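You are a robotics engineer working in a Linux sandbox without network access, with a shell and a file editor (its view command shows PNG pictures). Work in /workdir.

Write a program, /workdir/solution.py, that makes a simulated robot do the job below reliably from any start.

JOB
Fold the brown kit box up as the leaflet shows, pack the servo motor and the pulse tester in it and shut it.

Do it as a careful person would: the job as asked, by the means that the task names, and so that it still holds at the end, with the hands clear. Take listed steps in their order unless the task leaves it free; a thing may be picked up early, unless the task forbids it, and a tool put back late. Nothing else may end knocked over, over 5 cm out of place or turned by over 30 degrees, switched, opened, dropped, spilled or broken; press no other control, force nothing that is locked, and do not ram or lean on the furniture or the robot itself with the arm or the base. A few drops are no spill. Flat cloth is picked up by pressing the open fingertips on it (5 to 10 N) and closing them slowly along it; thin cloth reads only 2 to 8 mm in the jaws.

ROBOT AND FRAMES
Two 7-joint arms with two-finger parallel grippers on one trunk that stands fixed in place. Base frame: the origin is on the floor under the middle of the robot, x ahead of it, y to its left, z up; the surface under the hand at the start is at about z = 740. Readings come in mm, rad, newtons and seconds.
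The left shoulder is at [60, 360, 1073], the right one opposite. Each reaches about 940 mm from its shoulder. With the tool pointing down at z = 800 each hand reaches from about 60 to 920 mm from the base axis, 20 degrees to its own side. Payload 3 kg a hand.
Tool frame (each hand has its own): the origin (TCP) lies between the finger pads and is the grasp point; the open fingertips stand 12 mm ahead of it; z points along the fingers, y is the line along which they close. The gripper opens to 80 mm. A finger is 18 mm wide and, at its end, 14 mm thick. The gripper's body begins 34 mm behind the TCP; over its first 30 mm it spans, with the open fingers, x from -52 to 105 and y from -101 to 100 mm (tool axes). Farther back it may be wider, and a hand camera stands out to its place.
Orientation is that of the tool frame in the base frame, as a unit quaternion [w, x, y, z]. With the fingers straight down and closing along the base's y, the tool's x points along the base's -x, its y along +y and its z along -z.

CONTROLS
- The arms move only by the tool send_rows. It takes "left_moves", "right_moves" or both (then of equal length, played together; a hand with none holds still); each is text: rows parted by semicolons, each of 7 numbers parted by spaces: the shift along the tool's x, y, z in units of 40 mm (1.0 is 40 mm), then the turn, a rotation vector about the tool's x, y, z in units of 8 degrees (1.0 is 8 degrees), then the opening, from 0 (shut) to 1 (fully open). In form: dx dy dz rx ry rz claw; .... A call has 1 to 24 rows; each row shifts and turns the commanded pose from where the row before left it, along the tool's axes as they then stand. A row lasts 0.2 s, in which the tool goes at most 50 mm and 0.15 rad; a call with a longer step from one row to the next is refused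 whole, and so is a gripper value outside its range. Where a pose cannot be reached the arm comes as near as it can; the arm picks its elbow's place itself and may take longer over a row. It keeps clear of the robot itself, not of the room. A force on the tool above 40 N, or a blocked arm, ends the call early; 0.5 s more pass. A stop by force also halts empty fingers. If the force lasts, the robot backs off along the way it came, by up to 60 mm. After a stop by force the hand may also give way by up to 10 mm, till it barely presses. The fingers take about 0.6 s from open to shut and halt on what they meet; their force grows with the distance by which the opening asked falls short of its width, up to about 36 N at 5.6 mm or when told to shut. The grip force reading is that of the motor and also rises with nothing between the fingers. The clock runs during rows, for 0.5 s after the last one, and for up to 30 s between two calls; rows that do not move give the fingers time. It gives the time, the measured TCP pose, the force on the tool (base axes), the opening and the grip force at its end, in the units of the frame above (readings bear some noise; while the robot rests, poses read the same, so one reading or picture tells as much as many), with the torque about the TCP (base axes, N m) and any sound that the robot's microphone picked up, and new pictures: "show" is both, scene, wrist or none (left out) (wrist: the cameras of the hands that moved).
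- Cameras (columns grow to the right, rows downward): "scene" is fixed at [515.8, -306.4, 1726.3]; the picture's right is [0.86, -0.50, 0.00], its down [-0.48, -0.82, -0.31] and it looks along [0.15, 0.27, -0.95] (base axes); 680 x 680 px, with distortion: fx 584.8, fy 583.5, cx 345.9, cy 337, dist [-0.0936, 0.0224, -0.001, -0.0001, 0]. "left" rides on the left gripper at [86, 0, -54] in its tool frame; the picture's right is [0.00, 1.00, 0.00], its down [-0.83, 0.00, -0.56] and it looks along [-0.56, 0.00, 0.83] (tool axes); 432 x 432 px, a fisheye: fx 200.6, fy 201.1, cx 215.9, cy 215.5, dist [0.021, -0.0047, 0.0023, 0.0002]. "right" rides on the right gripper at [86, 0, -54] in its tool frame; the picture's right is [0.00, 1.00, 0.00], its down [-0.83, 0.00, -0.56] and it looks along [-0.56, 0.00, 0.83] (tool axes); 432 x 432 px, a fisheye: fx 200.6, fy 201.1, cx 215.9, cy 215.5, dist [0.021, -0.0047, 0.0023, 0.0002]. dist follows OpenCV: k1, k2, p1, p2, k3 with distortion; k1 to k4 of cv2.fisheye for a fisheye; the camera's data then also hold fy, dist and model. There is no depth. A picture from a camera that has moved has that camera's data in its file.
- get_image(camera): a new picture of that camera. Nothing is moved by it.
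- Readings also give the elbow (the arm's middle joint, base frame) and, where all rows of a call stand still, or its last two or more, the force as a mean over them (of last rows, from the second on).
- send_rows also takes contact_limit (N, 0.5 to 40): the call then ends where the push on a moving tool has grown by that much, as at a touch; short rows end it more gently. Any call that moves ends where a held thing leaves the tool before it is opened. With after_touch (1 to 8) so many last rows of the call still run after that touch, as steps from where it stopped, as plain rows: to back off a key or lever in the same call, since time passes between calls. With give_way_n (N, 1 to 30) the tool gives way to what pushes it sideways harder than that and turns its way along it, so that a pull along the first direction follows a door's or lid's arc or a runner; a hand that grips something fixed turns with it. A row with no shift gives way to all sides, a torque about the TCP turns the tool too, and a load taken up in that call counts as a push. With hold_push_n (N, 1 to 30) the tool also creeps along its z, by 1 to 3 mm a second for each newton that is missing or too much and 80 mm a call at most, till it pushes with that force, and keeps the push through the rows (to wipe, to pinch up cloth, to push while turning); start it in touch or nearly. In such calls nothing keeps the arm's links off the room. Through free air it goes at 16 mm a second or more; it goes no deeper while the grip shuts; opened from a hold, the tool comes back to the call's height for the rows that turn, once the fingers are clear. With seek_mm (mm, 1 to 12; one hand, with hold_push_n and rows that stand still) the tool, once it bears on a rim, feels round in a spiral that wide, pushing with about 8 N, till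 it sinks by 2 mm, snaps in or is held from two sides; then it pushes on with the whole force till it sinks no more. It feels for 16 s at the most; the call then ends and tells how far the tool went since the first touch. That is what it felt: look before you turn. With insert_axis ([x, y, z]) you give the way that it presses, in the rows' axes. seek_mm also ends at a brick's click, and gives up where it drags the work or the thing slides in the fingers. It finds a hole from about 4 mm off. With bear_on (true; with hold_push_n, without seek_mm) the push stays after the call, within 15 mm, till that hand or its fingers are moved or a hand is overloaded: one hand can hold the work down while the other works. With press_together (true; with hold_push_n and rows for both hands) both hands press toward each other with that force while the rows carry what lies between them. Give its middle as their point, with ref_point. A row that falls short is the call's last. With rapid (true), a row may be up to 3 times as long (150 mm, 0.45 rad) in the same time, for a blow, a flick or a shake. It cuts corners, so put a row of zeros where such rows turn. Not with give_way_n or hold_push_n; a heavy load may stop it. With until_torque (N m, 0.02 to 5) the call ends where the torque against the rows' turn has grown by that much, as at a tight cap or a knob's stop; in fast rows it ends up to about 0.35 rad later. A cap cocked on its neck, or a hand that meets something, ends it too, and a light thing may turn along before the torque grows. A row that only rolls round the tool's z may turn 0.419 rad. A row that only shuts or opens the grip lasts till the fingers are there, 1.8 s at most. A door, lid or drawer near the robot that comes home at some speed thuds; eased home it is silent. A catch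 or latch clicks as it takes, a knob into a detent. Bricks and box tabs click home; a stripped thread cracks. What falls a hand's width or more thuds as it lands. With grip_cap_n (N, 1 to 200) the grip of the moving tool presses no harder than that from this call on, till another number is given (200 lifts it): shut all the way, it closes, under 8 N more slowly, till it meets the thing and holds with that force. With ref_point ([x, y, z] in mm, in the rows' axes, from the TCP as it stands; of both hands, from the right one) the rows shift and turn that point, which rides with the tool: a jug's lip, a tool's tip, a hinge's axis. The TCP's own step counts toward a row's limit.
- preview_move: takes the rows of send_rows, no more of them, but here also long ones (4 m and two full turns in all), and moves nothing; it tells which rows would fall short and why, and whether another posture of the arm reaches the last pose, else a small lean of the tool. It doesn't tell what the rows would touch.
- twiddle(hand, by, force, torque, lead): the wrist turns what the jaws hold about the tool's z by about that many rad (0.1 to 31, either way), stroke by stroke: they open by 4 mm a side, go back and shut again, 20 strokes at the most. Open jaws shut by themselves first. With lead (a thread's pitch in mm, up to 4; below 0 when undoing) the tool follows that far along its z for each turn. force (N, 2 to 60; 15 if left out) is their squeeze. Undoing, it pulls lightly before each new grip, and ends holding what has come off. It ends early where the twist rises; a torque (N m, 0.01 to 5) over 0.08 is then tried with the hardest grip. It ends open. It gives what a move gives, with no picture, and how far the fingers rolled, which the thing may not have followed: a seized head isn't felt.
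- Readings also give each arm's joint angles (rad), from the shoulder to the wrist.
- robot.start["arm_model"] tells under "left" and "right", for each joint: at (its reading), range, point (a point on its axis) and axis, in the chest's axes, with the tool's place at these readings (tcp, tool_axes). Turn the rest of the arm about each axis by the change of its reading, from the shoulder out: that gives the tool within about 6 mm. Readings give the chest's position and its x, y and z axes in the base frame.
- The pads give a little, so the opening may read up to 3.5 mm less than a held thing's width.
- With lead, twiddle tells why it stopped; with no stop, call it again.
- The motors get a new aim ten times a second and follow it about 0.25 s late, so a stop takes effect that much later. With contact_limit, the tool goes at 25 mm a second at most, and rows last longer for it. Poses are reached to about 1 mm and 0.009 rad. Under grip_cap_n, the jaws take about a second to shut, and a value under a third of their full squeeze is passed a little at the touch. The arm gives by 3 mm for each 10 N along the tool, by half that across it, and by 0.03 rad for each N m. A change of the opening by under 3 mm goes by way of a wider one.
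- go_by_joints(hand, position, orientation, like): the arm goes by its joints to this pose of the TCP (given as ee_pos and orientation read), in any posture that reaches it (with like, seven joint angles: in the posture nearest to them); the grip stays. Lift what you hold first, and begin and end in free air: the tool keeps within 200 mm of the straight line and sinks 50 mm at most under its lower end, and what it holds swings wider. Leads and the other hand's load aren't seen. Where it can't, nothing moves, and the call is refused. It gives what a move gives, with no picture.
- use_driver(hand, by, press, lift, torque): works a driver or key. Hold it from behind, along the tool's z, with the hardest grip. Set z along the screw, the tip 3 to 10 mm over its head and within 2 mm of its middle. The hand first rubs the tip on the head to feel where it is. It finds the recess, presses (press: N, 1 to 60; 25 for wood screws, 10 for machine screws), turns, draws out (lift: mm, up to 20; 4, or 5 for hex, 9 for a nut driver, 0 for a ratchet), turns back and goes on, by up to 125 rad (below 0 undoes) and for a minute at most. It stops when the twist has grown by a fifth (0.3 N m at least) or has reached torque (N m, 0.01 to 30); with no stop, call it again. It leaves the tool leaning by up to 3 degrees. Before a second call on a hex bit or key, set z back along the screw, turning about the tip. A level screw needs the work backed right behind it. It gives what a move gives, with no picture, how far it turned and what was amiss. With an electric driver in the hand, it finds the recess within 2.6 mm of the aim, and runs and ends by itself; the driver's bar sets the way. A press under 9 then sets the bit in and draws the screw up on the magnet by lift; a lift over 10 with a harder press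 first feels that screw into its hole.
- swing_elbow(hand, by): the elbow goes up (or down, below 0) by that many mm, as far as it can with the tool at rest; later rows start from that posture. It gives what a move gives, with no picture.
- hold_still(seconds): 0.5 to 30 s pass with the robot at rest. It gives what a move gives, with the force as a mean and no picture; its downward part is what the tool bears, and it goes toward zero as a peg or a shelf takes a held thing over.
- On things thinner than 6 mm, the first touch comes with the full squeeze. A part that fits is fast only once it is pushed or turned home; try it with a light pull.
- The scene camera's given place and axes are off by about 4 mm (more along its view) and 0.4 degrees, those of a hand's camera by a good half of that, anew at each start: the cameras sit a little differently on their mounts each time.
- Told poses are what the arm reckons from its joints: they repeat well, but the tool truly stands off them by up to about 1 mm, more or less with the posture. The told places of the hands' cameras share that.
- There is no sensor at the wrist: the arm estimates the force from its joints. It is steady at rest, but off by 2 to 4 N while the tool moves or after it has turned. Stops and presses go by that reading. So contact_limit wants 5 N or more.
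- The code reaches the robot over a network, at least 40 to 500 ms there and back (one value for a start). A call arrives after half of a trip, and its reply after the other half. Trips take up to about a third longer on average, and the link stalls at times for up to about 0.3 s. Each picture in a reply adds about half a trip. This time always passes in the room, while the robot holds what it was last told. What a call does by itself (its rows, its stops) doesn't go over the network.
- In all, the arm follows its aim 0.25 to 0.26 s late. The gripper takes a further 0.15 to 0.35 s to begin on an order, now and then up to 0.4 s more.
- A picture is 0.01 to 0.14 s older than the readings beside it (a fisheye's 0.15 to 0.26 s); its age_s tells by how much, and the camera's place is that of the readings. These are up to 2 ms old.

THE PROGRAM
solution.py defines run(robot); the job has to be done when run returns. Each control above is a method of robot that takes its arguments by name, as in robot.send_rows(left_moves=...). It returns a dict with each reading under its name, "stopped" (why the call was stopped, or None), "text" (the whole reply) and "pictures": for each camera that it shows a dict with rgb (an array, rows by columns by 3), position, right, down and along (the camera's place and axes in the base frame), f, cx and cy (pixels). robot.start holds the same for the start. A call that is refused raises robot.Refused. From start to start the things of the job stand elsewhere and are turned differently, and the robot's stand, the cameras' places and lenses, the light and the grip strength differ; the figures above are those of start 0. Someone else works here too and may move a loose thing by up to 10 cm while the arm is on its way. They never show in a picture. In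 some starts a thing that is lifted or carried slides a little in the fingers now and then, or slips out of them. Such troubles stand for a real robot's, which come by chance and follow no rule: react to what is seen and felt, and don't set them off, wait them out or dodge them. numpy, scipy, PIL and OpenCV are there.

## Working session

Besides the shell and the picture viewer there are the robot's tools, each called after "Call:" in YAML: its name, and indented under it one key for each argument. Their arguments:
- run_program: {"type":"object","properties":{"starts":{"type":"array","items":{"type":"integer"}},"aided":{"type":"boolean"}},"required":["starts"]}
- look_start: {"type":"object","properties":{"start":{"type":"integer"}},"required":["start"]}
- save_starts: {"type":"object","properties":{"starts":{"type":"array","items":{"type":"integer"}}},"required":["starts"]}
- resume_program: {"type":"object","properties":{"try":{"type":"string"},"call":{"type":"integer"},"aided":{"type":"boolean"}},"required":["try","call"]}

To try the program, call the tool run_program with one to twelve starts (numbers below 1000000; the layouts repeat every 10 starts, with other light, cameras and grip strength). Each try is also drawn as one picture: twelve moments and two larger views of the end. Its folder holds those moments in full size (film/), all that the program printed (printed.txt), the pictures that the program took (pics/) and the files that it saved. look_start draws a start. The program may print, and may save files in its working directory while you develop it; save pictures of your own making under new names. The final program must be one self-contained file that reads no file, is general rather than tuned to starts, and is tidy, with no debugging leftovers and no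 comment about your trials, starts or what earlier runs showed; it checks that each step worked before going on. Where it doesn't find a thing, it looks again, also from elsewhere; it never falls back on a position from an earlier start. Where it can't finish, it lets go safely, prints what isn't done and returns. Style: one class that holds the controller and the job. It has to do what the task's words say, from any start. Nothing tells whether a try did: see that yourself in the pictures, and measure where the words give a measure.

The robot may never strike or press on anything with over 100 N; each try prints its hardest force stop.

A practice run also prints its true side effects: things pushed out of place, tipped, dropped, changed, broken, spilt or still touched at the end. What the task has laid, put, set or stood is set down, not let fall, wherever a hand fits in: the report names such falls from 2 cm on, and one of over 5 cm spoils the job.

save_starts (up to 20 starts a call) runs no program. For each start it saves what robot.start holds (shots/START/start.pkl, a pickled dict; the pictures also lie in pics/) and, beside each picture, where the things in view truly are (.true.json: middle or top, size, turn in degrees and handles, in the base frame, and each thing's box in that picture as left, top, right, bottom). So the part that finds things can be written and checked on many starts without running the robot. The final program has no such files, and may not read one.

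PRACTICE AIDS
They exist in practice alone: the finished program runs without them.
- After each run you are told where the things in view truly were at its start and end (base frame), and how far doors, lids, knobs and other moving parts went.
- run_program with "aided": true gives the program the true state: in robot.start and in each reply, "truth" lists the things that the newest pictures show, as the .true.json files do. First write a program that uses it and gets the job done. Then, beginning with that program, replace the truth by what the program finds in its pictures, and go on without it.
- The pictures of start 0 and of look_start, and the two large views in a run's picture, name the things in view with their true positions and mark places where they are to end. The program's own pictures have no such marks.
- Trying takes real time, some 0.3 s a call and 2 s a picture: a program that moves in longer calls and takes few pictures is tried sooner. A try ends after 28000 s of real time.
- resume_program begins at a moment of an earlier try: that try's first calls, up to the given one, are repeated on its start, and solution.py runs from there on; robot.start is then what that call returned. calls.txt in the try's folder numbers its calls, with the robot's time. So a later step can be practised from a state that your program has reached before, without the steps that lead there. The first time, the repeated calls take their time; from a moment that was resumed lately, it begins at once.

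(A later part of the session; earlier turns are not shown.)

View /workdir/v/leaf2.png

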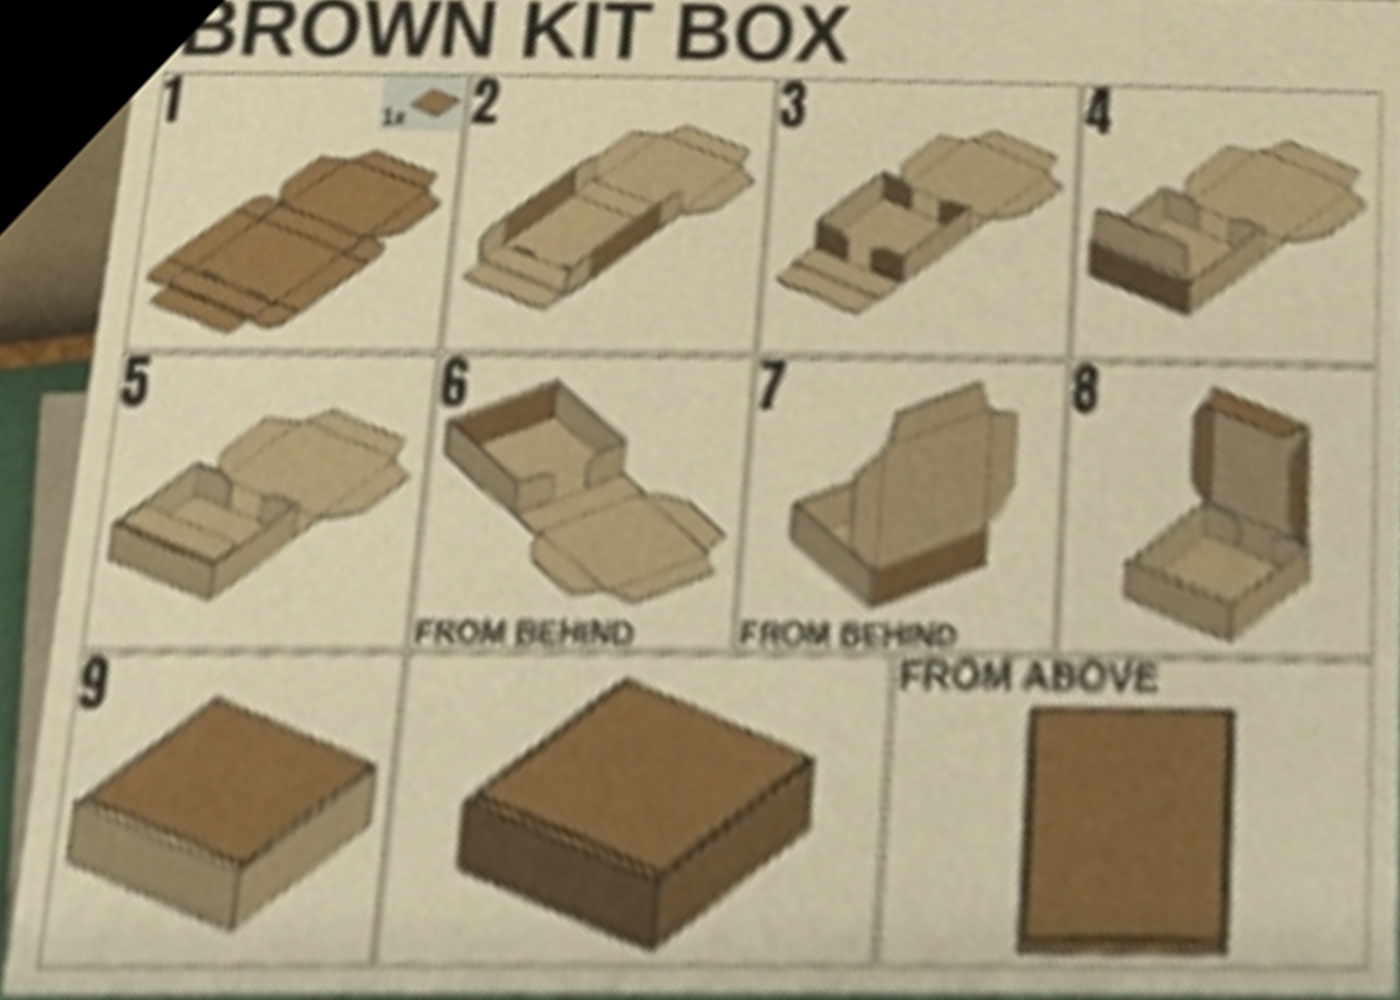

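```bash
cd /workdir; cat > geo0.py <<'E'
import json, numpy as np, collections
acc=collections.defaultdict(lambda: collections.defaultdict(list))
for i in range(20):
    T={}
    for c in ['left','right','scene']:
        for t in json.load(open(f'shots/{i}/pics/000_{c}.true.json'))['things']: T[t['name']]=t
    b=T['brown kit box']; c=np.array(b['centre'])
    # yaw from far-apart pivots
    ax=np.array(T['brown kit box lid']['axis']) if 'brown kit box lid' in T else None
    d=c-np.array(T['brown kit box lid']['pivot'])
    far=[n for n in T if 'lid flap' in n]
    if far: d=c-np.array(T[far[0]]['pivot'])
    yaw=np.arctan2(d[1],d[0])-np.pi/2
    R=np.array([[np.cos(yaw),-np.sin(yaw),0],[np.sin(yaw),np.cos(yaw),0],[0,0,1]])
    print(i,b['yaw'],np.degrees(yaw))
    for n,t in T.items():
        if n.startswith('brown kit box ') and 'pivot' in t:
            acc[n]['centre'].append(R.T@(np.array(t['centre'])-c))
            acc[n]['pivot'].append(R.T@(np.array(t['pivot'])-c))
            acc[n]['axis'].append(R.T@(np.array(t['axis'])))
            acc[n]['so'].append(t['shut_open'])
            if 'handles' in t: acc[n]['h'].append(R.T@(np.array(t['handles'][0])-c))
        if n.endswith('inside'): acc[n]['top'].append(R.T@(np.array(t['top'])-c))
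np.set_printoptions(precision=2,suppress=True)
for n,a in sorted(acc.items()):
    print(n,{k:np.mean(v,0) for k,v in a.items()},len(list(a.values())[0]))
E
python3 geo0.py
```

```text
0 177.0 -2.698813421463047
1 -178.0 2.3137224978242164
2 175.0 -5.403791360249709
3 -167.0 12.403662412320703
4 -177.0 3.275981813234142
5 -174.0 5.541204778039857
6 173.0 -7.284023654416857
7 -164.0 15.887168502763956
8 -178.0 2.3059667239950303
9 -167.0 13.3136323121434
10 177.0 -2.698813421463047
11 -178.0 2.3137224978242164
12 175.0 -5.541204778039845
13 -167.0 12.403662412320703
14 -177.0 3.3913394197963562
15 -174.0 5.787242964031512
16 173.0 -7.340053711053107
17 -164.0 15.998300576111877
18 -178.0 2.3059667239950303
19 -167.0 13.3136323121434
brown kit box back wall {'centre': array([  -0.  , -110.93,    0.  ]), 'pivot': array([  0.12, -86.67,   0.  ]), 'axis': array([-1., -0.,  0.]), 'so': array([90.,  0.])} 20
brown kit box front wall {'centre': array([  0.03, 110.73,   0.  ]), 'pivot': array([ 0.06, 86.51,  0.  ]), 'axis': array([1., 0., 0.]), 'so': array([90.,  0.])} 16
brown kit box inner wall {'centre': array([  0.13, 165.03,   0.  ]), 'pivot': array([ -0.05, 141.43,   0.  ]), 'axis': array([1., 0., 0.]), 'so': array([90.,  0.]), 'h': array([ -0.13, 180.6 ,   0.  ])} 14
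brown kit box inside {'top': array([-0.14, -1.86,  2.  ])} 20
brown kit box left back ear {'centre': array([ 105.5 , -110.26,    0.08]), 'pivot': array([106.31, -83.25,   0.08]), 'axis': array([-1., -0.,  0.]), 'so': array([90.,  0.]), 'h': array([  95.9 , -130.7 ,    0.08])} 12
brown kit box left front ear {'centre': array([106.12, 112.49,   0.33]), 'pivot': array([106.54,  82.81,   0.  ]), 'axis': array([1., 0., 0.]), 'so': array([90.,  0.]), 'h': array([ 96.06, 135.32,   0.33])} 3
brown kit box left lid wing {'centre': array([  95.59, -219.44,    0.  ]), 'pivot': array([  77.05, -216.48,    0.  ]), 'axis': array([ 0., -1.,  0.]), 'so': array([90.,  0.]), 'h': array([ 108.89, -230.34,    0.  ])} 10
brown kit box left side {'centre': array([105.52,   0.02,   0.  ]), 'pivot': array([81.43,  0.29,  0.  ]), 'axis': array([ 0., -1.,  0.]), 'so': array([90.,  0.])} 5
brown kit box lid {'centre': array([   0.03, -216.43,    0.  ]), 'pivot': array([   0.01, -134.64,    0.  ]), 'axis': array([-1., -0.,  0.]), 'so': array([90.,  0.])} 20
brown kit box lid flap {'centre': array([   0.16, -317.17,    0.  ]), 'pivot': array([  -0. , -297.6,    0. ]), 'axis': array([-1., -0.,  0.]), 'so': array([90.,  0.]), 'h': array([   0.03, -329.64,    0.  ])} 13
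brown kit box right back ear {'centre': array([-105.48, -110.33,    0.  ]), 'pivot': array([-106.23,  -83.38,    0.  ]), 'axis': array([-1., -0.,  0.]), 'so': array([90.,  0.]), 'h': array([-101.26, -130.72,    0.  ])} 20
brown kit box right front ear {'centre': array([-105.67,  112.36,    0.  ]), 'pivot': array([-106.3 ,   83.09,    0.  ]), 'axis': array([1., 0., 0.]), 'so': array([90.,  0.]), 'h': array([-101.41,  134.98,    0.  ])} 19
brown kit box right lid wing {'centre': array([ -95.66, -219.62,    0.  ]), 'pivot': array([ -77.  , -216.46,    0.  ]), 'axis': array([-0.,  1.,  0.]), 'so': array([90.,  0.]), 'h': array([-108.97, -230.33,    0.  ])} 20
brown kit box right side {'centre': array([-105.74,   -0.09,    0.  ]), 'pivot': array([-81.64,   0.06,   0.  ]), 'axis': array([-0.,  1.,  0.]), 'so': array([90.,  0.])} 19
brown kit box wall top {'centre': array([ -0.03, 138.01,   0.  ]), 'pivot': array([  0.13, 134.37,   0.  ]), 'axis': array([1., 0., 0.]), 'so': array([90.,  0.])} 12
```

```bash
cd /workdir; cat > cam.py <<'E'
import numpy as np, cv2, json
def project(cam,P):
    P=np.asarray(P,float); sh=P.shape[:-1]; P=P.reshape(-1,3)-np.asarray(cam['position'])
    x=P@np.asarray(cam['right']); y=P@np.asarray(cam['down']); z=P@np.asarray(cam['along'])
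    d=np.asarray(cam['dist'])
    if cam['model']=='fisheye':
        r=np.hypot(x,y)+1e-9; th=np.arctan2(r,z); t2=th*th
        td=th*(1+d[0]*t2+d[1]*t2**2+d[2]*t2**3+d[3]*t2**4)
        a=x*td/r; b=y*td/r
    else:
        a=x/z; b=y/z; r2=a*a+b*b; k=1+d[0]*r2+d[1]*r2**2+d[4]*r2**3
        a,b=a*k+2*d[2]*a*b+d[3]*(r2+2*a*a), b*k+d[2]*(r2+2*b*b)+2*d[3]*a*b
    return np.stack([cam['f']*a+cam['cx'],cam['fy']*b+cam['cy']],-1).reshape(sh+(2,))
def rectify(cam,img,c,yaw,ur,vr,z,s):
    # picture: columns = -v (front on left), rows = -u (far side on top)
    u=np.arange(ur[1],ur[0],-1/s); v=np.arange(vr[1],vr[0],-1/s)
    U,V=np.meshgrid(u,v,indexing='ij')
    P=np.stack([c[0]+np.cos(yaw)*U-np.sin(yaw)*V,c[1]+np.sin(yaw)*U+np.cos(yaw)*V,np.full(U.shape,z)],-1)
    q=project(cam,P).astype(np.float32)
    return cv2.remap(img,q[...,0],q[...,1],cv2.INTER_CUBIC)
E
python3 -c "
from cam import *
o=[]
for i,c,y in [(9,(713,-223),13.31),(2,(663,-180),-5.45)]:
    cam=json.load(open(f'shots/{i}/pics/000_scene.json')); im=cv2.imread(f'shots/{i}/pics/000_scene.png')
    o.append(rectify(cam,im,c,np.radians(y),(-150,150),(-360,220),743,2.5))
cv2.imwrite('v/rect.png',np.vstack(o))
cv2.imwrite('v/w.png',cv2.resize(np.hstack([cv2.imread('shots/0/pics/000_left.png'),cv2.imread('shots/0/pics/000_right.png')]),None,fx=2,fy=2,interpolation=cv2.INTER_CUBIC))
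"
```

```text
(no output)
```

View /workdir/v/rect.png

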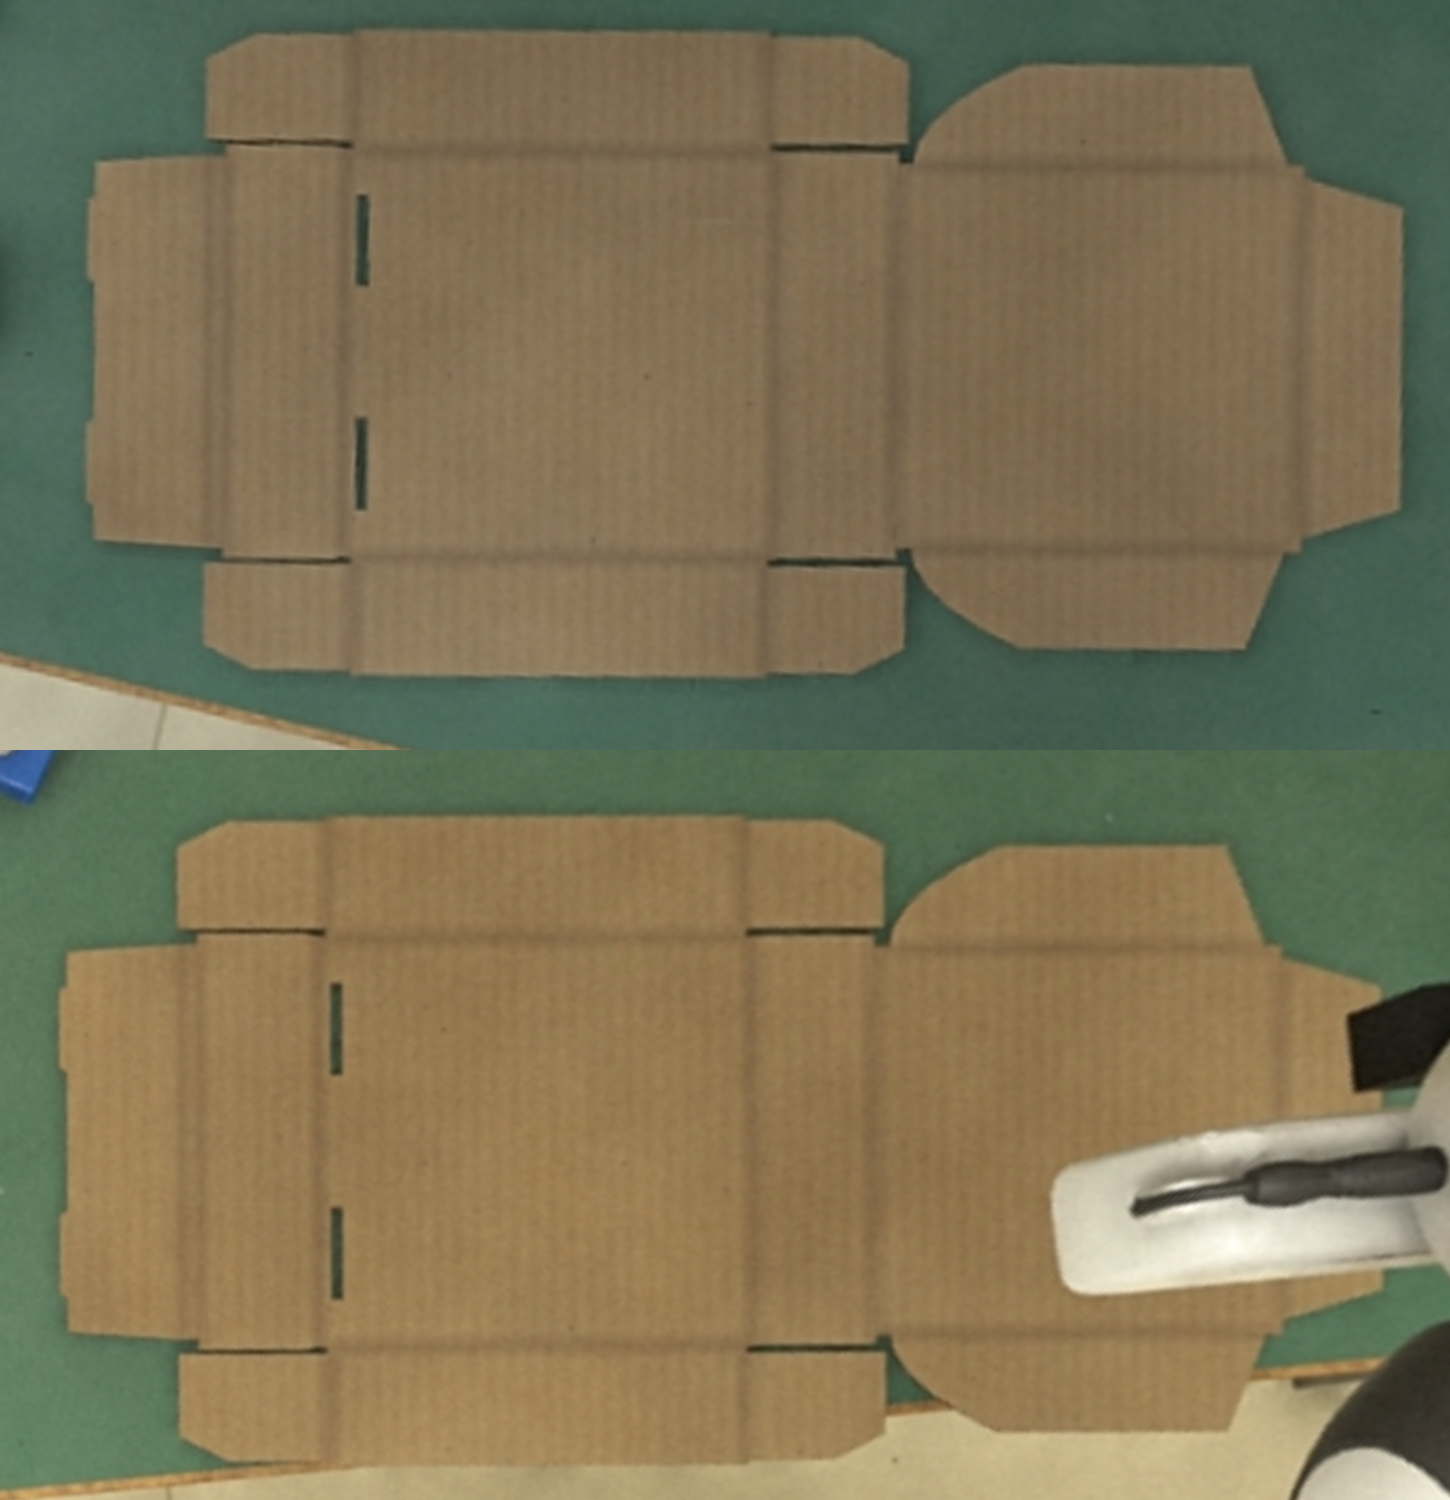

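View /workdir/v/w.png

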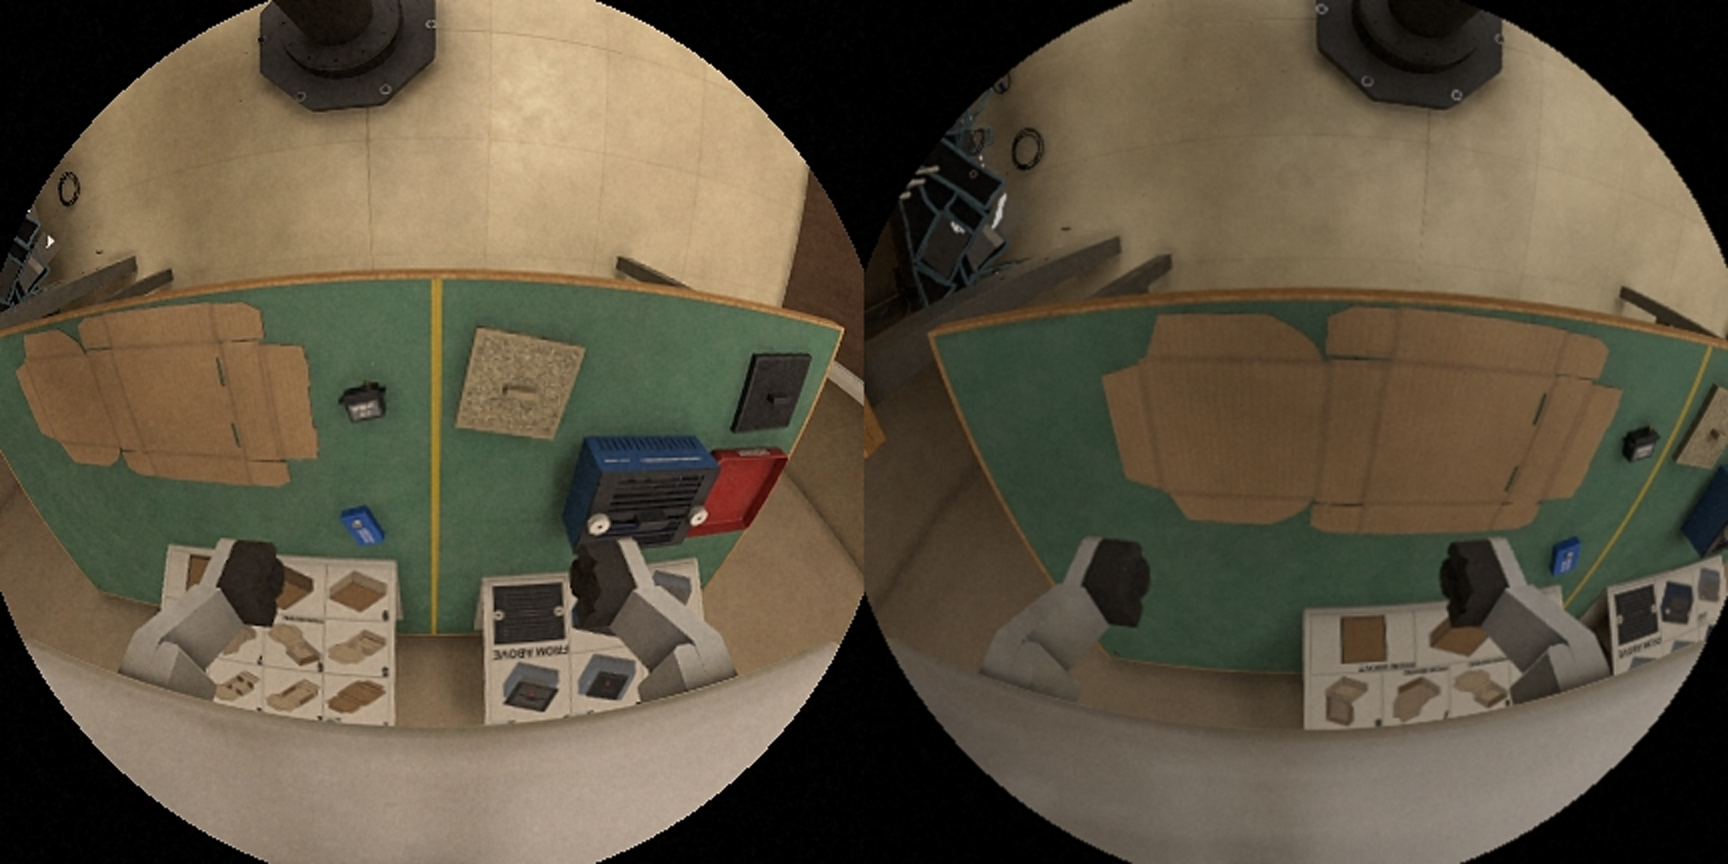

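```bash
cd /workdir; cat > lib.py <<'E'
import numpy as np, time, json
from scipy.spatial.transform import Rotation as Rot
np.set_printoptions(precision=1,suppress=True,linewidth=200)
def unit(v):
    v=np.asarray(v,float); return v/np.linalg.norm(v)
def rot(axis,deg): return Rot.from_rotvec(unit(axis)*np.radians(deg)).as_matrix()
def q2R(q): return Rot.from_quat([q[1],q[2],q[3],q[0]]).as_matrix()
def R2q(R):
    q=Rot.from_matrix(R).as_quat(); return [float(q[3]),float(q[0]),float(q[1]),float(q[2])]
X,Y,Z=np.eye(3)
DOWN=np.diag([-1.,1,-1])
class Ctl:
    def __init__(s,robot):
        s.r=robot; s.last=robot.start; s.n=0
        s.cmd={h:s.meas(h) for h in('left','right')}
        s.grip={h:min(1,s.last[h+'_opening']/80) for h in('left','right')}
        s.T={}; s.note(s.last)
    def note(s,rep):
        for t in rep.get('truth',[]) or []: s.T[t['name'].replace('brown kit box','').strip() or 'box']=t
    def meas(s,h): return np.array(s.last[h+'_ee_pos'],float),q2R(s.last[h+'_orientation'])
    def rows(s,h,path):
        p,R=s.cmd[h]; out=[]
        for p1,R1,g in path:
            d=R.T@(p1-p)/40; w=np.degrees(Rot.from_matrix(R.T@R1).as_rotvec())/8
            out.append(' '.join('%.5f'%a for a in[*d,*w,g])); p,R=p1,R1
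        return ';'.join(out)
    def send(s,paths,show='none',**k):
        n=max(len(p) for p in paths.values())
        paths={h:list(p)+[p[-1]]*(n-len(p)) for h,p in paths.items()}
        for i in range(0,n,24):
            a={h+'_moves':s.rows(h,p[i:i+24]) for h,p in paths.items()}
            s.last=s.r.send_rows(**a,show=show if i+24>=n else 'none',**k); s.n+=1
            s.note(s.last)
            for h,p in paths.items():
                e=p[i:i+24][-1]; s.cmd[h]=(e[0],e[1]); s.grip[h]=e[2]
            if s.last['stopped']:
                print('STOP',s.last['stopped'])
                for h in paths: s.cmd[h]=s.meas(h)
                break
        return s.last
    def line(s,h,wps,step=40,turn=7.5):
        p,R=s.cmd[h]; g=s.grip[h]; out=[]
        for w in wps:
            p1=np.array(w[0],float) if w[0] is not None else p; R1=w[1] if len(w)>1 and w[1] is not None else R; g=w[2] if len(w)>2 else g
            rv=Rot.from_matrix(R.T@R1).as_rotvec()
            n=int(max(1,np.ceil(np.linalg.norm(p1-p)/step),np.ceil(np.degrees(np.linalg.norm(rv))/turn)))
            out+=[(p+(p1-p)*i/n,R@Rot.from_rotvec(rv*i/n).as_matrix(),g) for i in range(1,n+1)]
            p,R=p1,R1
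        return out
    def go(s,h,*wps,step=40,turn=7.5,**k): return s.send({h:s.line(h,wps,step,turn)},**k)
    def st(s,tag=''):
        o=f"[{s.n} t={s.last['time_s']}] {tag}"
        for h in('left','right'):
            p,R=s.meas(h); e=np.degrees(np.linalg.norm(Rot.from_matrix(R.T@s.cmd[h][1]).as_rotvec()))
            o+=f" | {h[0]} p{p} e{p-s.cmd[h][0]} {e:.1f}d F{np.array(s.last[h+'_wrist_force'])} o{s.last[h+'_opening']}"
        print(o)
    def pic(s,c='scene'):
        r=s.r.get_image(camera=c); s.n+=1; s.note(r); return r
    def ang(s,tag=''):
        b=s.T['box']
        print('   ',tag,b['centre'],b['yaw'],b['tilt'],{n:t['now'] for n,t in sorted(s.T.items()) if 'now' in t and abs(t['now'])>0.5})
E
cat > solution.py <<'E'
import os, sys
def run(robot):
    print(os.getcwd(), os.listdir('.'), os.path.exists('/workdir/lib.py'), sys.version)
    sys.path.insert(0,'/workdir')
    import lib, time, numpy as np
    from lib import rot, DOWN, X, Y, Z
    c=lib.Ctl(robot)
    print(len(robot.start['truth']))
    t=time.time()
    r=c.go('right',([620,-200,900],DOWN,0)); print(r['text'], r.keys(), time.time()-t); c.st()
    t=time.time()
    r=c.pic('scene'); print(r.keys(), r.get('text'), time.time()-t)
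    # look at the right hand with the left camera
    R=rot(Z,-90)@rot(Y,-50)@DOWN
    r=c.go('left',([620,-20,900],R,1),show='wrist'); c.st(); print(r['text'])
    r=c.go('right',([620,-170,900],rot(Z,90)@DOWN,0.5),show='both'); c.st(); c.pic('left')
    print(robot.preview_move(left_moves='0 0 2 0 0 0 1; 0 0 2 0 0 0 1;0 0 2 0 0 0 1'))
E
```

```text
(no output)
```

Call:
run_program:
  starts: [0]
  aided: true

```text
start 0: the program ran to its end; ended at 12 s after 6 calls; force stops 0; side effects: none; picture: runs/002_start0/film.png
truly, at the start (base frame, mm): brown kit box middle [680.0, -113.0, 741.0], turned 177.0 degrees; servo motor middle [675.0, 140.0, 750.0], turned 103.0 degrees; brown kit box inside top [680.0, -115.0, 743.0], turned 177.0 degrees; pulse tester middle [881.0, 118.0, 750.0], turned -160.0 degrees; brown kit box right back ear middle [569.0, -218.0, 741.0], turned to 0.0 degrees (shut 90.0, open 0.0); brown kit box right lid wing middle [574.0, -328.0, 741.0], turned to 0.0 degrees (shut 90.0, open 0.0); brown kit box lid middle [670.0, -329.0, 741.0], turned to 0.0 degrees (shut 90.0, open 0.0); brown kit box back wall middle [675.0, -224.0, 741.0], turned to -0.0 degrees (shut 90.0, open 0.0); brown kit box right side middle [574.0, -108.0, 741.0], turned to 0.0 degrees (shut 90.0, open 0.0); brown kit box lid flap middle [666.0, -430.0, 741.0], turned to 0.0 degrees (shut 90.0, open 0.0); brown kit box left lid wing middle [765.0, -336.0, 741.0], turned to 0.0 degrees (shut 90.0, open 0.0); brown kit box left back ear middle [780.0, -228.0, 741.0], turned to 0.0 degrees (shut 90.0, open 0.0); clogged carbon filter middle [660.0, 310.0, 754.0], turned -99.0 degrees; brown kit box right front ear middle [579.0, 4.0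, 741.0], turned to -0.0 degrees (shut 90.0, open 0.0); brown kit box left side middle [785.0, -118.0, 741.0], turned to 0.0 degrees (shut 90.0, open 0.0); brown kit box front wall middle [685.0, -2.0, 741.0], turned to -0.0 degrees (shut 90.0, open 0.0)
truly, at the end (base frame, mm): brown kit box middle [680.0, -113.0, 741.0], turned 177.0 degrees; servo motor middle [675.0, 140.0, 750.0], turned 103.0 degrees; brown kit box inside top [680.0, -115.0, 743.0], turned 177.0 degrees; pulse tester middle [881.0, 118.0, 750.0], turned -160.0 degrees; brown kit box right front ear middle [579.0, 4.0, 741.0], turned to -0.0 degrees (shut 90.0, open 0.0); brown kit box front wall middle [685.0, -2.0, 741.0], turned to -0.0 degrees (shut 90.0, open 0.0); brown kit box right back ear middle [569.0, -218.0, 741.0], turned to 0.0 degrees (shut 90.0, open 0.0); brown kit box right side middle [574.0, -108.0, 741.0], turned to 0.0 degrees (shut 90.0, open 0.0); brown kit box back wall middle [675.0, -224.0, 741.0], turned to -0.0 degrees (shut 90.0, open 0.0); brown kit box wall top middle [686.0, 25.0, 741.0], turned to -0.0 degrees (shut 90.0, open 0.0); brown kit box inner wall middle [687.0, 52.0, 741.0], turned to 0.0 degrees (shut 90.0, open 0.0); brown kit box right lid wing middle [574.0, -328.0, 741.0], turned to 0.0 degrees (shut 90.0, open 0.0); brown kit box lid middle [670.0, -329.0, 741.0], turned to 0.0 degrees (shut 90.0, open 0.0); brown kit box left back ear middle [780.0, -228.0, 741.0], turned to 0.0 degrees (shut 90.0, open 0.0); brown kit box left front ear middle [790.0, -5.0, 741.0], turned to -0.0 degrees (shut 90.0, open 0.0); brown kit box left side middle [785.0, -118.0, 741.0], turned to 0.0 degrees (shut 90.0, open 0.0)
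truly, parts that move: brown kit box right back ear turns from 90 (shut) to 0 (open) degrees: 0 at the start, 0 to 0 on the way, 0 at the end; brown kit box right lid wing turns from 90 (shut) to 0 (open) degrees: 0 at the start, 0 to 0 on the way, 0 at the end; brown kit box lid turns from 90 (shut) to 0 (open) degrees: 0 at the start, 0 to 0 on the way, 0 at the end; brown kit box back wall turns from 90 (shut) to 0 (open) degrees: -0 at the start, -0 to -0 on the way, -0 at the end; brown kit box right side turns from 90 (shut) to 0 (open) degrees: 0 at the start, 0 to 0 on the way, 0 at the end; brown kit box lid flap turns from 90 (shut) to 0 (open) degrees: 0 at the start, 0 to 0 on the way, 0 at the end; brown kit box left lid wing turns from 90 (shut) to 0 (open) degrees: 0 at the start, 0 to 0 on the way, 0 at the end; brown kit box left back ear turns from 90 (shut) to 0 (open) degrees: 0 at the start, 0 to 0 on the way, 0 at the end
740.0, 761.0]}, {'name': 'brown kit box right front ear', 'centre': [579.0, 4.0, 741.0], 'handles': [[584.0, 27.0, 741.0]], 'moves': 'turns', 'axis': [1.0, -0.04, 0.0], 'pivot': [577.0, -25.0, 741.0], 'now': -0.0, 'shut_open': [90.0, 0.0]}, {'name': 'brown kit box front wall', 'centre': [685.0, -2.0, 741.0], 'moves': 'turns', 'axis': [1.0, -0.04, 0.0], 'pivot': [683.0, -26.0, 741.0], 'now': -0.0, 'shut_open': [90.0, 0.0]}, {'name': 'brown kit box right back ear', 'centre': [569.0, -218.0, 741.0], 'handles': [[573.0, -239.0, 741.0]], 'moves': 'turns', 'axis': [-1.0, 0.04, 0.0], 'pivot': [570.0, -191.0, 741.0], 'now': 0.0, 'shut_open': [90.0, 0.0]}, {'name': 'brown kit box right side', 'centre': [574.0, -108.0, 741.0], 'moves': 'turns', 'axis': [0.04, 1.0, 0.0], 'pivot': [598.0, -109.0, 741.0], 'now': 0.0, 'shut_open': [90.0, 0.0]},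 {'name': 'brown kit box back wall', 'centre': [675.0, -224.0, 741.0], 'moves': 'turns', 'axis': [-1.0, 0.04, 0.0], 'pivot': [676.0, -199.0, 741.0], 'now': -0.0, 'shut_open': [90.0, 0.0]}, {'name': 'brown kit box wall top', 'centre': [686.0, 25.0, 741.0], 'moves': 'turns', 'axis': [1.0, -0.04, 0.0], 'pivot': [686.0, 22.0, 741.0], 'now': -0.0, 'shut_open': [90.0, 0.0]}, {'name': 'brown kit box inner wall', 'centre': [687.0, 52.0, 741.0], 'handles': [[688.0, 68.0, 741.0]], 'moves': 'turns', 'axis': [1.0, -0.04, 0.0], 'pivot': [686.0, 28.0, 741.0], 'now': 0.0, 'shut_open': [90.0, 0.0]}, {'name': 'brown kit box right lid wing', 'centre': [574.0, -328.0, 741.0], 'handles': [[561.0, -338.0, 741.0]], 'moves': 'turns', 'axis': [0.04, 1.0, 0.0], 'pivot': [593.0, -326.0, 741.0], 'now': 0.0, 'shut_open': [90.0, 0.0]}, {'name': 'brown kit box lid', 'centre': [670.0, -329.0, 741.0], 'moves': 'turns', 'axis': [-1.0, 0.04, 0.0], 'pivot': [674.0, -247.0, 741.0], 'now': 0.0, 'shut_open': [90.0, 0.0]}, {'name': 'brown kit box left back ear', 'centre': [780.0, -228.0, 741.0], 'handles': [[770.0, -248.0, 741.0]], 'moves': 'turns', 'axis': [-1.0, 0.04, 0.0], 'pivot': [782.0, -201.0, 741.0], 'now': 0.0, 'shut_open': [90.0, 0.0]}, {'name': 'brown kit box left front ear', 'centre': [790.0, -5.0, 741.0], 'handles': [[781.0, 18.0, 741.0]], 'moves': 'turns', 'axis': [1.0, -0.04, 0.0], 'pivot': [789.0, -34.0, 741.0], 'now': -0.0, 'shut_open': [90.0, 0.0]}, {'name': 'brown kit box left side', 'centre': [785.0, -118.0, 741.0], 'moves': 'turns', 'axis': [-0.04, -1.0, 0.0], 'pivot': [761.0, -116.0, 741.0], 'now': 0.0, 'shut_open': [90.0, 0.0]}], 'pictures': {}}
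```

```bash
cd /workdir; ls -R runs/002_start0; cat runs/002_start0/calls.txt; cut -c1-900 runs/002_start0/printed.txt
```

```text
runs/002_start0:
calls.txt
film
film.png
pics
printed.txt
solution.py

runs/002_start0/film:
00_0s.png
01_0s.png
02_2s.png
03_2s.png
04_2s.png
05_2s.png
06_10s.png
07_10s.png
08_10s.png
09_10s.png
10_12s.png
11_12s.png

runs/002_start0/pics:
000_left.json
000_left.png
000_right.json
000_right.png
000_scene.json
000_scene.png
002_scene.json
002_scene.png
003_left.json
003_left.png
004_right.json
004_right.png
004_scene.json
004_scene.png
005_left.json
005_left.png
1 1.8 s send_rows
2 2.3 s get_image
3 6.4 s send_rows
4 10.2 s send_rows
5 10.9 s get_image
6 11.5 s preview_move
/workdir/runs/002_start0 ['.link', 'solution.py', 'printed.txt', 'pics'] True 3.13.15 (main, Aug  5 2026, 12:25:43) [GCC 15.3.0]
16
time_s: 1.8
left_ee_pos: [541.1, 212.6, 1078.8]
left_orientation: [0.001, 0.0, 1.0, 0.0]
left_wrist_force: [0.1, -1.2, -0.8]
left_torque: [0.02, -0.07, 0.1]
left_opening: 79.9
left_gripper_force: 0.0
left_joint angles: [0.173, -0.138, 0.12, 2.208, 0.019, 1.07, 0.283]
left_elbow: [94.9, 344.0, 1396.9]
right_ee_pos: [619.9, -199.7, 900.2]
right_orientation: [0.0, -0.002, 1.0, -0.001]
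right_wrist_force: [0.1, -2.2, 0.4]
right_torque: [0.15, 0.02, 0.06]
right_opening: 0.0
right_gripper_force: 26.5
right_joint angles: [0.161, 0.337, 0.12, 2.096, -0.063, 0.712, 0.319]
right_elbow: [237.9, -321.1, 1344.0]
right joints allow a turn about the tool's z of: [1.92, -4.538]
chest position: [-0.0, -0.2, 1073.1]
chest axes: [[1.0, 0.0001, 0.0002], [-0.0001, 1.0, 0.0001], [-0.0002, -0.0001, 1.0]] dict_keys(['stopped', 'text', 'time_s', 'left_ee_pos', 'left_orientation', 'left_wrist_force', 'left_torque', 'left_opening', 'left_gripper_force', 'left_joint angles', 'left_elbow', 'right_ee_pos', 'right_orientation', 'right_wrist_force', 'right_torque', 'right_opening', 'right_gripper_force', 'right_joint angles', 'right_elbow', "right joints allow a turn about the tool's z of", 'chest position', 'chest axes', 'truth', 'pictures']) 1.5860626697540283
[1 t=1.8]  | l p[ 541.1  212.6 1078.8] e[-0.2 -0.1  0.3] 0.1d F[ 0.1 -1.2 -0.8] o79.9 | r p[ 619.9 -199.7  900.2] e[-0.1  0.3  0.2] 0.3d F[ 0.1 -2.2  0.4] o0.0
dict_keys(['stopped', 'text', 'taken', 'truth', 'pictures']) taken 1.9376180171966553
[3 t=6.4]  | l p[619.9 -20.  900.5] e[-0.1  0.   0.5] 0.4d F[3.3 3.7 2.6] o79.9 | r p[ 619.7 -199.9  900.3] e[-0.3  0.1  0.3] 0.3d F[-0.1  0.   0.4] o0.0
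time_s: 6.4
left_ee_pos: [619.9, -20.0, 900.5]
left_orientation: [0.299, 0.642, 0.639, -0.301]
left_wrist_force: [3.3, 3.7, 2.6]
left_torque: [0.22, 0.48, 0.27]
left_opening: 79.9
left_gripper_force: 0.1
left_joint angles: [0.117, 0.571, 0.415, 1.901, 1.141, 0.621, -2.084]
left_elbow: [289.1, 300.1, 1297.9]
right_ee_pos: [619.7, -199.9, 900.3]
right_orientation: [0.002, -0.002, 1.0, 0.0]
right_wrist_force: [-0.1, 0.0, 0.4]
right_torque: [-0.07, 0.1, 0.08]
right_opening: 0.0
right_gripper_force: 25.8
right_joint angles: [0.161, 0.335, 0.12, 2.1, -0.061, 0.707, 0.318]
right_elbow: [237.1, -321.0, 1345.0]
left joints allow a turn about the tool's z of: [2.967, -4.189]
chest position: [-0.0, -0.1, 1073.1]
chest axes: [[1.0, 0.0, 0.0003], [0.0, 1.0, 0.0], [-0.0003, 0.0, 1.0]]
[4 t=10.2]  | l p[619.8 -19.6 900. ] e[-0.2  0.4  0. ] 0.1d F[4.6 2.9 3.1] o79.9 | r p[ 619.9 -169.2  900.2] e[-0.1  0.8  0.2] 0.4d F[ 2.1 -2.5  0.4] o40.0
{'stopped': None, 'text': 'every row is in reach', 'every row is in reach': '', 'truth': [{'name': 'brown kit box', 'centre': [680.0, -113.0, 741.0], 'size': [163.0, 173.0, 3.0], 'yaw': 177.0, 'tilt': 0, 'foot_top_z': [740.0, 743.0]}, {'name': 'servo motor', 'centre': [675.0, 140.0, 750.0], 'size': [54.0, 42.0, 20.0], 'yaw': 103.0, 'tilt': 0, 'foot_top_z': [740.0, 760.0]}, {'name': 'brown kit box inside', 'top': [680.0, -115.0, 743.0], 'size': [136.0, 136.0], 'yaw': 177.0}, {'name': 'pulse tester', 'centre': [881.0, 118.0, 750.0], 'size': [64.0, 40.0, 21.0], 'yaw': -160.0, 'tilt': 0, 'foot_top_z': [740.0, 761.0]}, {'name': 'brown kit box right front ear', 'centre': [579.0, 4.0, 741.0], 'handles': [[584.0, 27.0, 741.0]], 'moves': 'turns', 'axis': [1.0, -0.04, 0.0], 'pivot': [577.0, -25.0, 741.0], 'now': -0.0, 'shut_open': [90.0, 0.0]}, {'name': 'brown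 kit box front wall', 'centre': [685.0
```

View /workdir/runs/002_start0/film.png

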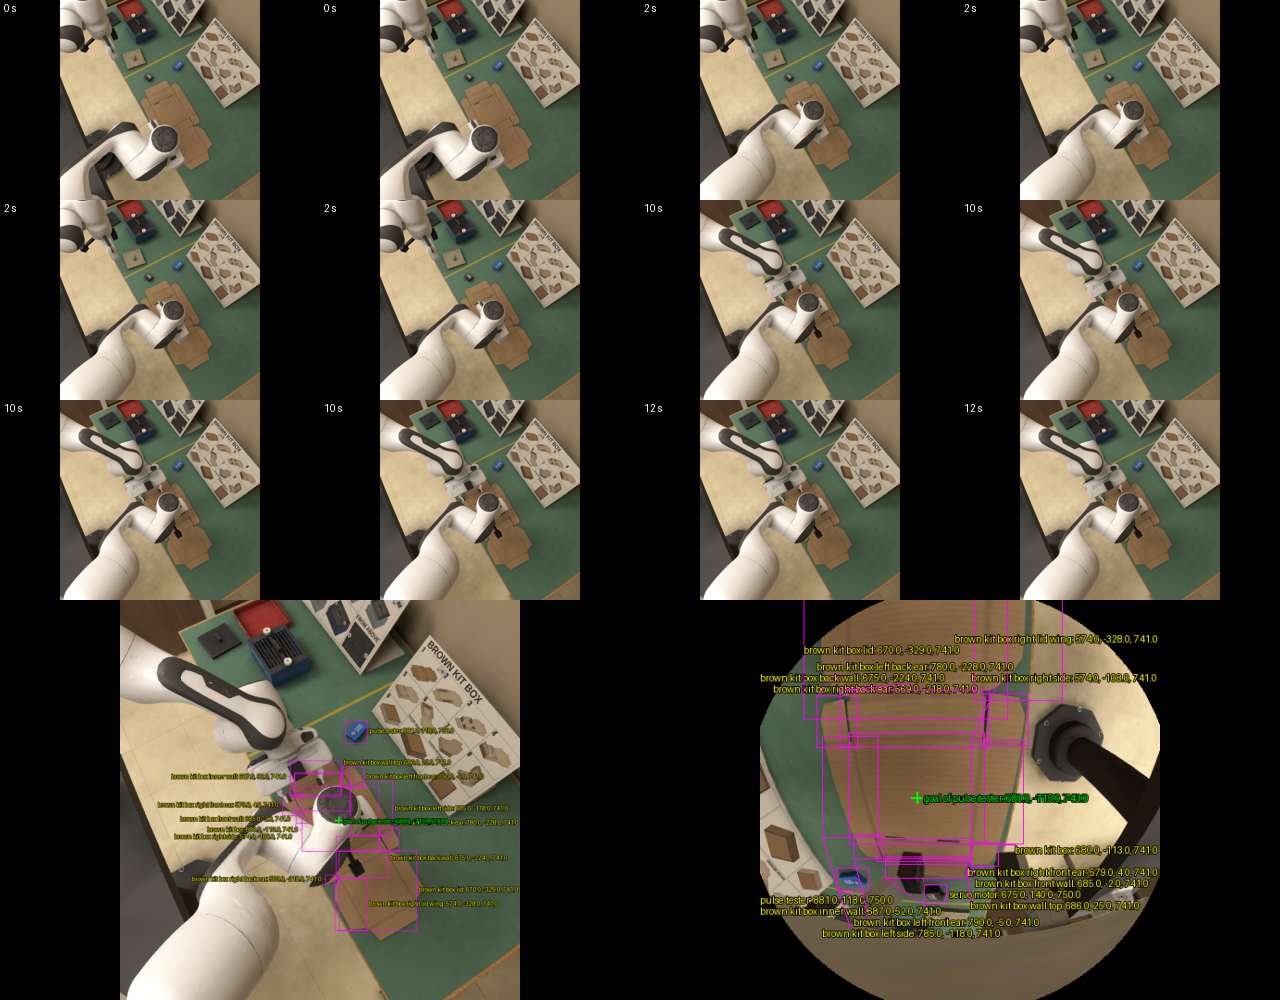

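```bash
cd /workdir; python3 -c "
import cv2,numpy as np
cv2.imwrite('v/w.png',cv2.resize(np.hstack([cv2.imread('runs/002_start0/pics/003_left.png'),cv2.imread('runs/002_start0/pics/005_left.png')]),None,fx=1.8,fy=1.8,interpolation=cv2.INTER_CUBIC))
"
```

```text
(no output)
```

View /workdir/v/w.png

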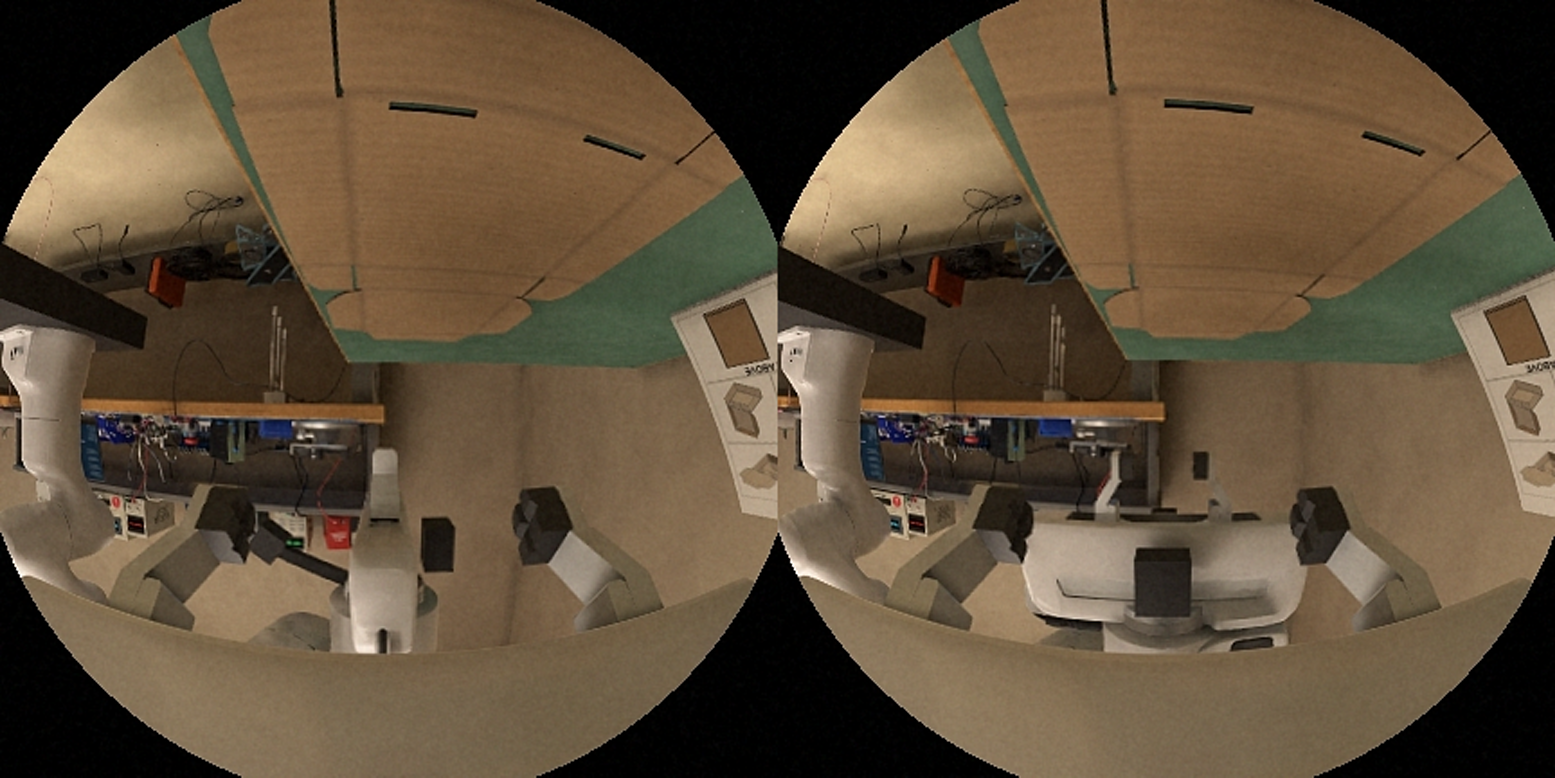

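```bash
cd /workdir; cat >> lib.py <<'E'
class Frame:
    def __init__(s,x,y,yaw,z=740.): s.o=np.array([x,y,z],float); s.R=rot(Z,yaw); s.yaw=yaw
    def p(s,*a): return s.o+s.R@np.array(a if len(a)==3 else a[0],float)
    def pose(s,pt,R,tp=(0,0,12),g=None):
        """tool point tp at box point pt, tool orientation R in box axes"""
        Rw=s.R@R; r=(s.p(pt)-Rw@np.array(tp,float),Rw)
        return r if g is None else r+(g,)
    def inv(s,P): return s.R.T@(np.asarray(P,float)-s.o)
def yawR(a): return rot(Z,a)@DOWN
def true_frame(c):
    T=c.T; o=np.array(T['box']['centre'])
    return Frame(o[0],o[1],(T['box']['yaw'])%360-180)
E
cat > solution.py <<'E'
import sys
sys.path.insert(0,'/workdir')
from lib import *
def run(robot):
    c=Ctl(robot); B=Frame(680,-113,-2.7)
    RL=yawR(-90); RR=rot(Y,-5)@yawR(90)   # right: tool y = -u
    tp=(0,40,12)
    c.send({'left':c.line('left',[B.pose((20,70,120),RL,g=0),B.pose((20,70,12),RL)]),
            'right':c.line('right',[B.pose((-135,-60,120),RR,tp,1),B.pose((-135,-60,12),RR,tp)])}); c.st()
    c.go('left',B.pose((20,70,-1),RL),step=3); c.st('press')
    c.go('right',B.pose((-135,-60,1.2),RR,tp),step=3); c.st('down')
    for u in(-131,-129.5,-128.5):
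        c.go('right',B.pose((u,-60,1.2),RR,tp),step=1); c.st(u)
    def arc(a,r,dz=0):
        a=np.radians(a); return B.pose((-81.5-r*np.cos(a),-60,1.2+dz+r*np.sin(a)),RR,tp)
    for a0,a1 in((0,10),(10,20),(20,35)):
        c.go('right',*[arc(a,47) for a in np.linspace(a0,a1,5)[1:]],show='wrist'); c.st(a1); c.ang()
    for top in(60,90,110,130,150):
        c.go('right',*[arc(a,40) for a in np.arange(35,top+1,5)],show='wrist'); c.st(top); c.ang()
        c.go('right',*[arc(a,40) for a in np.arange(top,14,-10)],show='wrist'); c.st('rel'); c.ang()
    robot.hold_still(seconds=20); c.pic('right'); c.ang()
E
```

```text
(no output)
```

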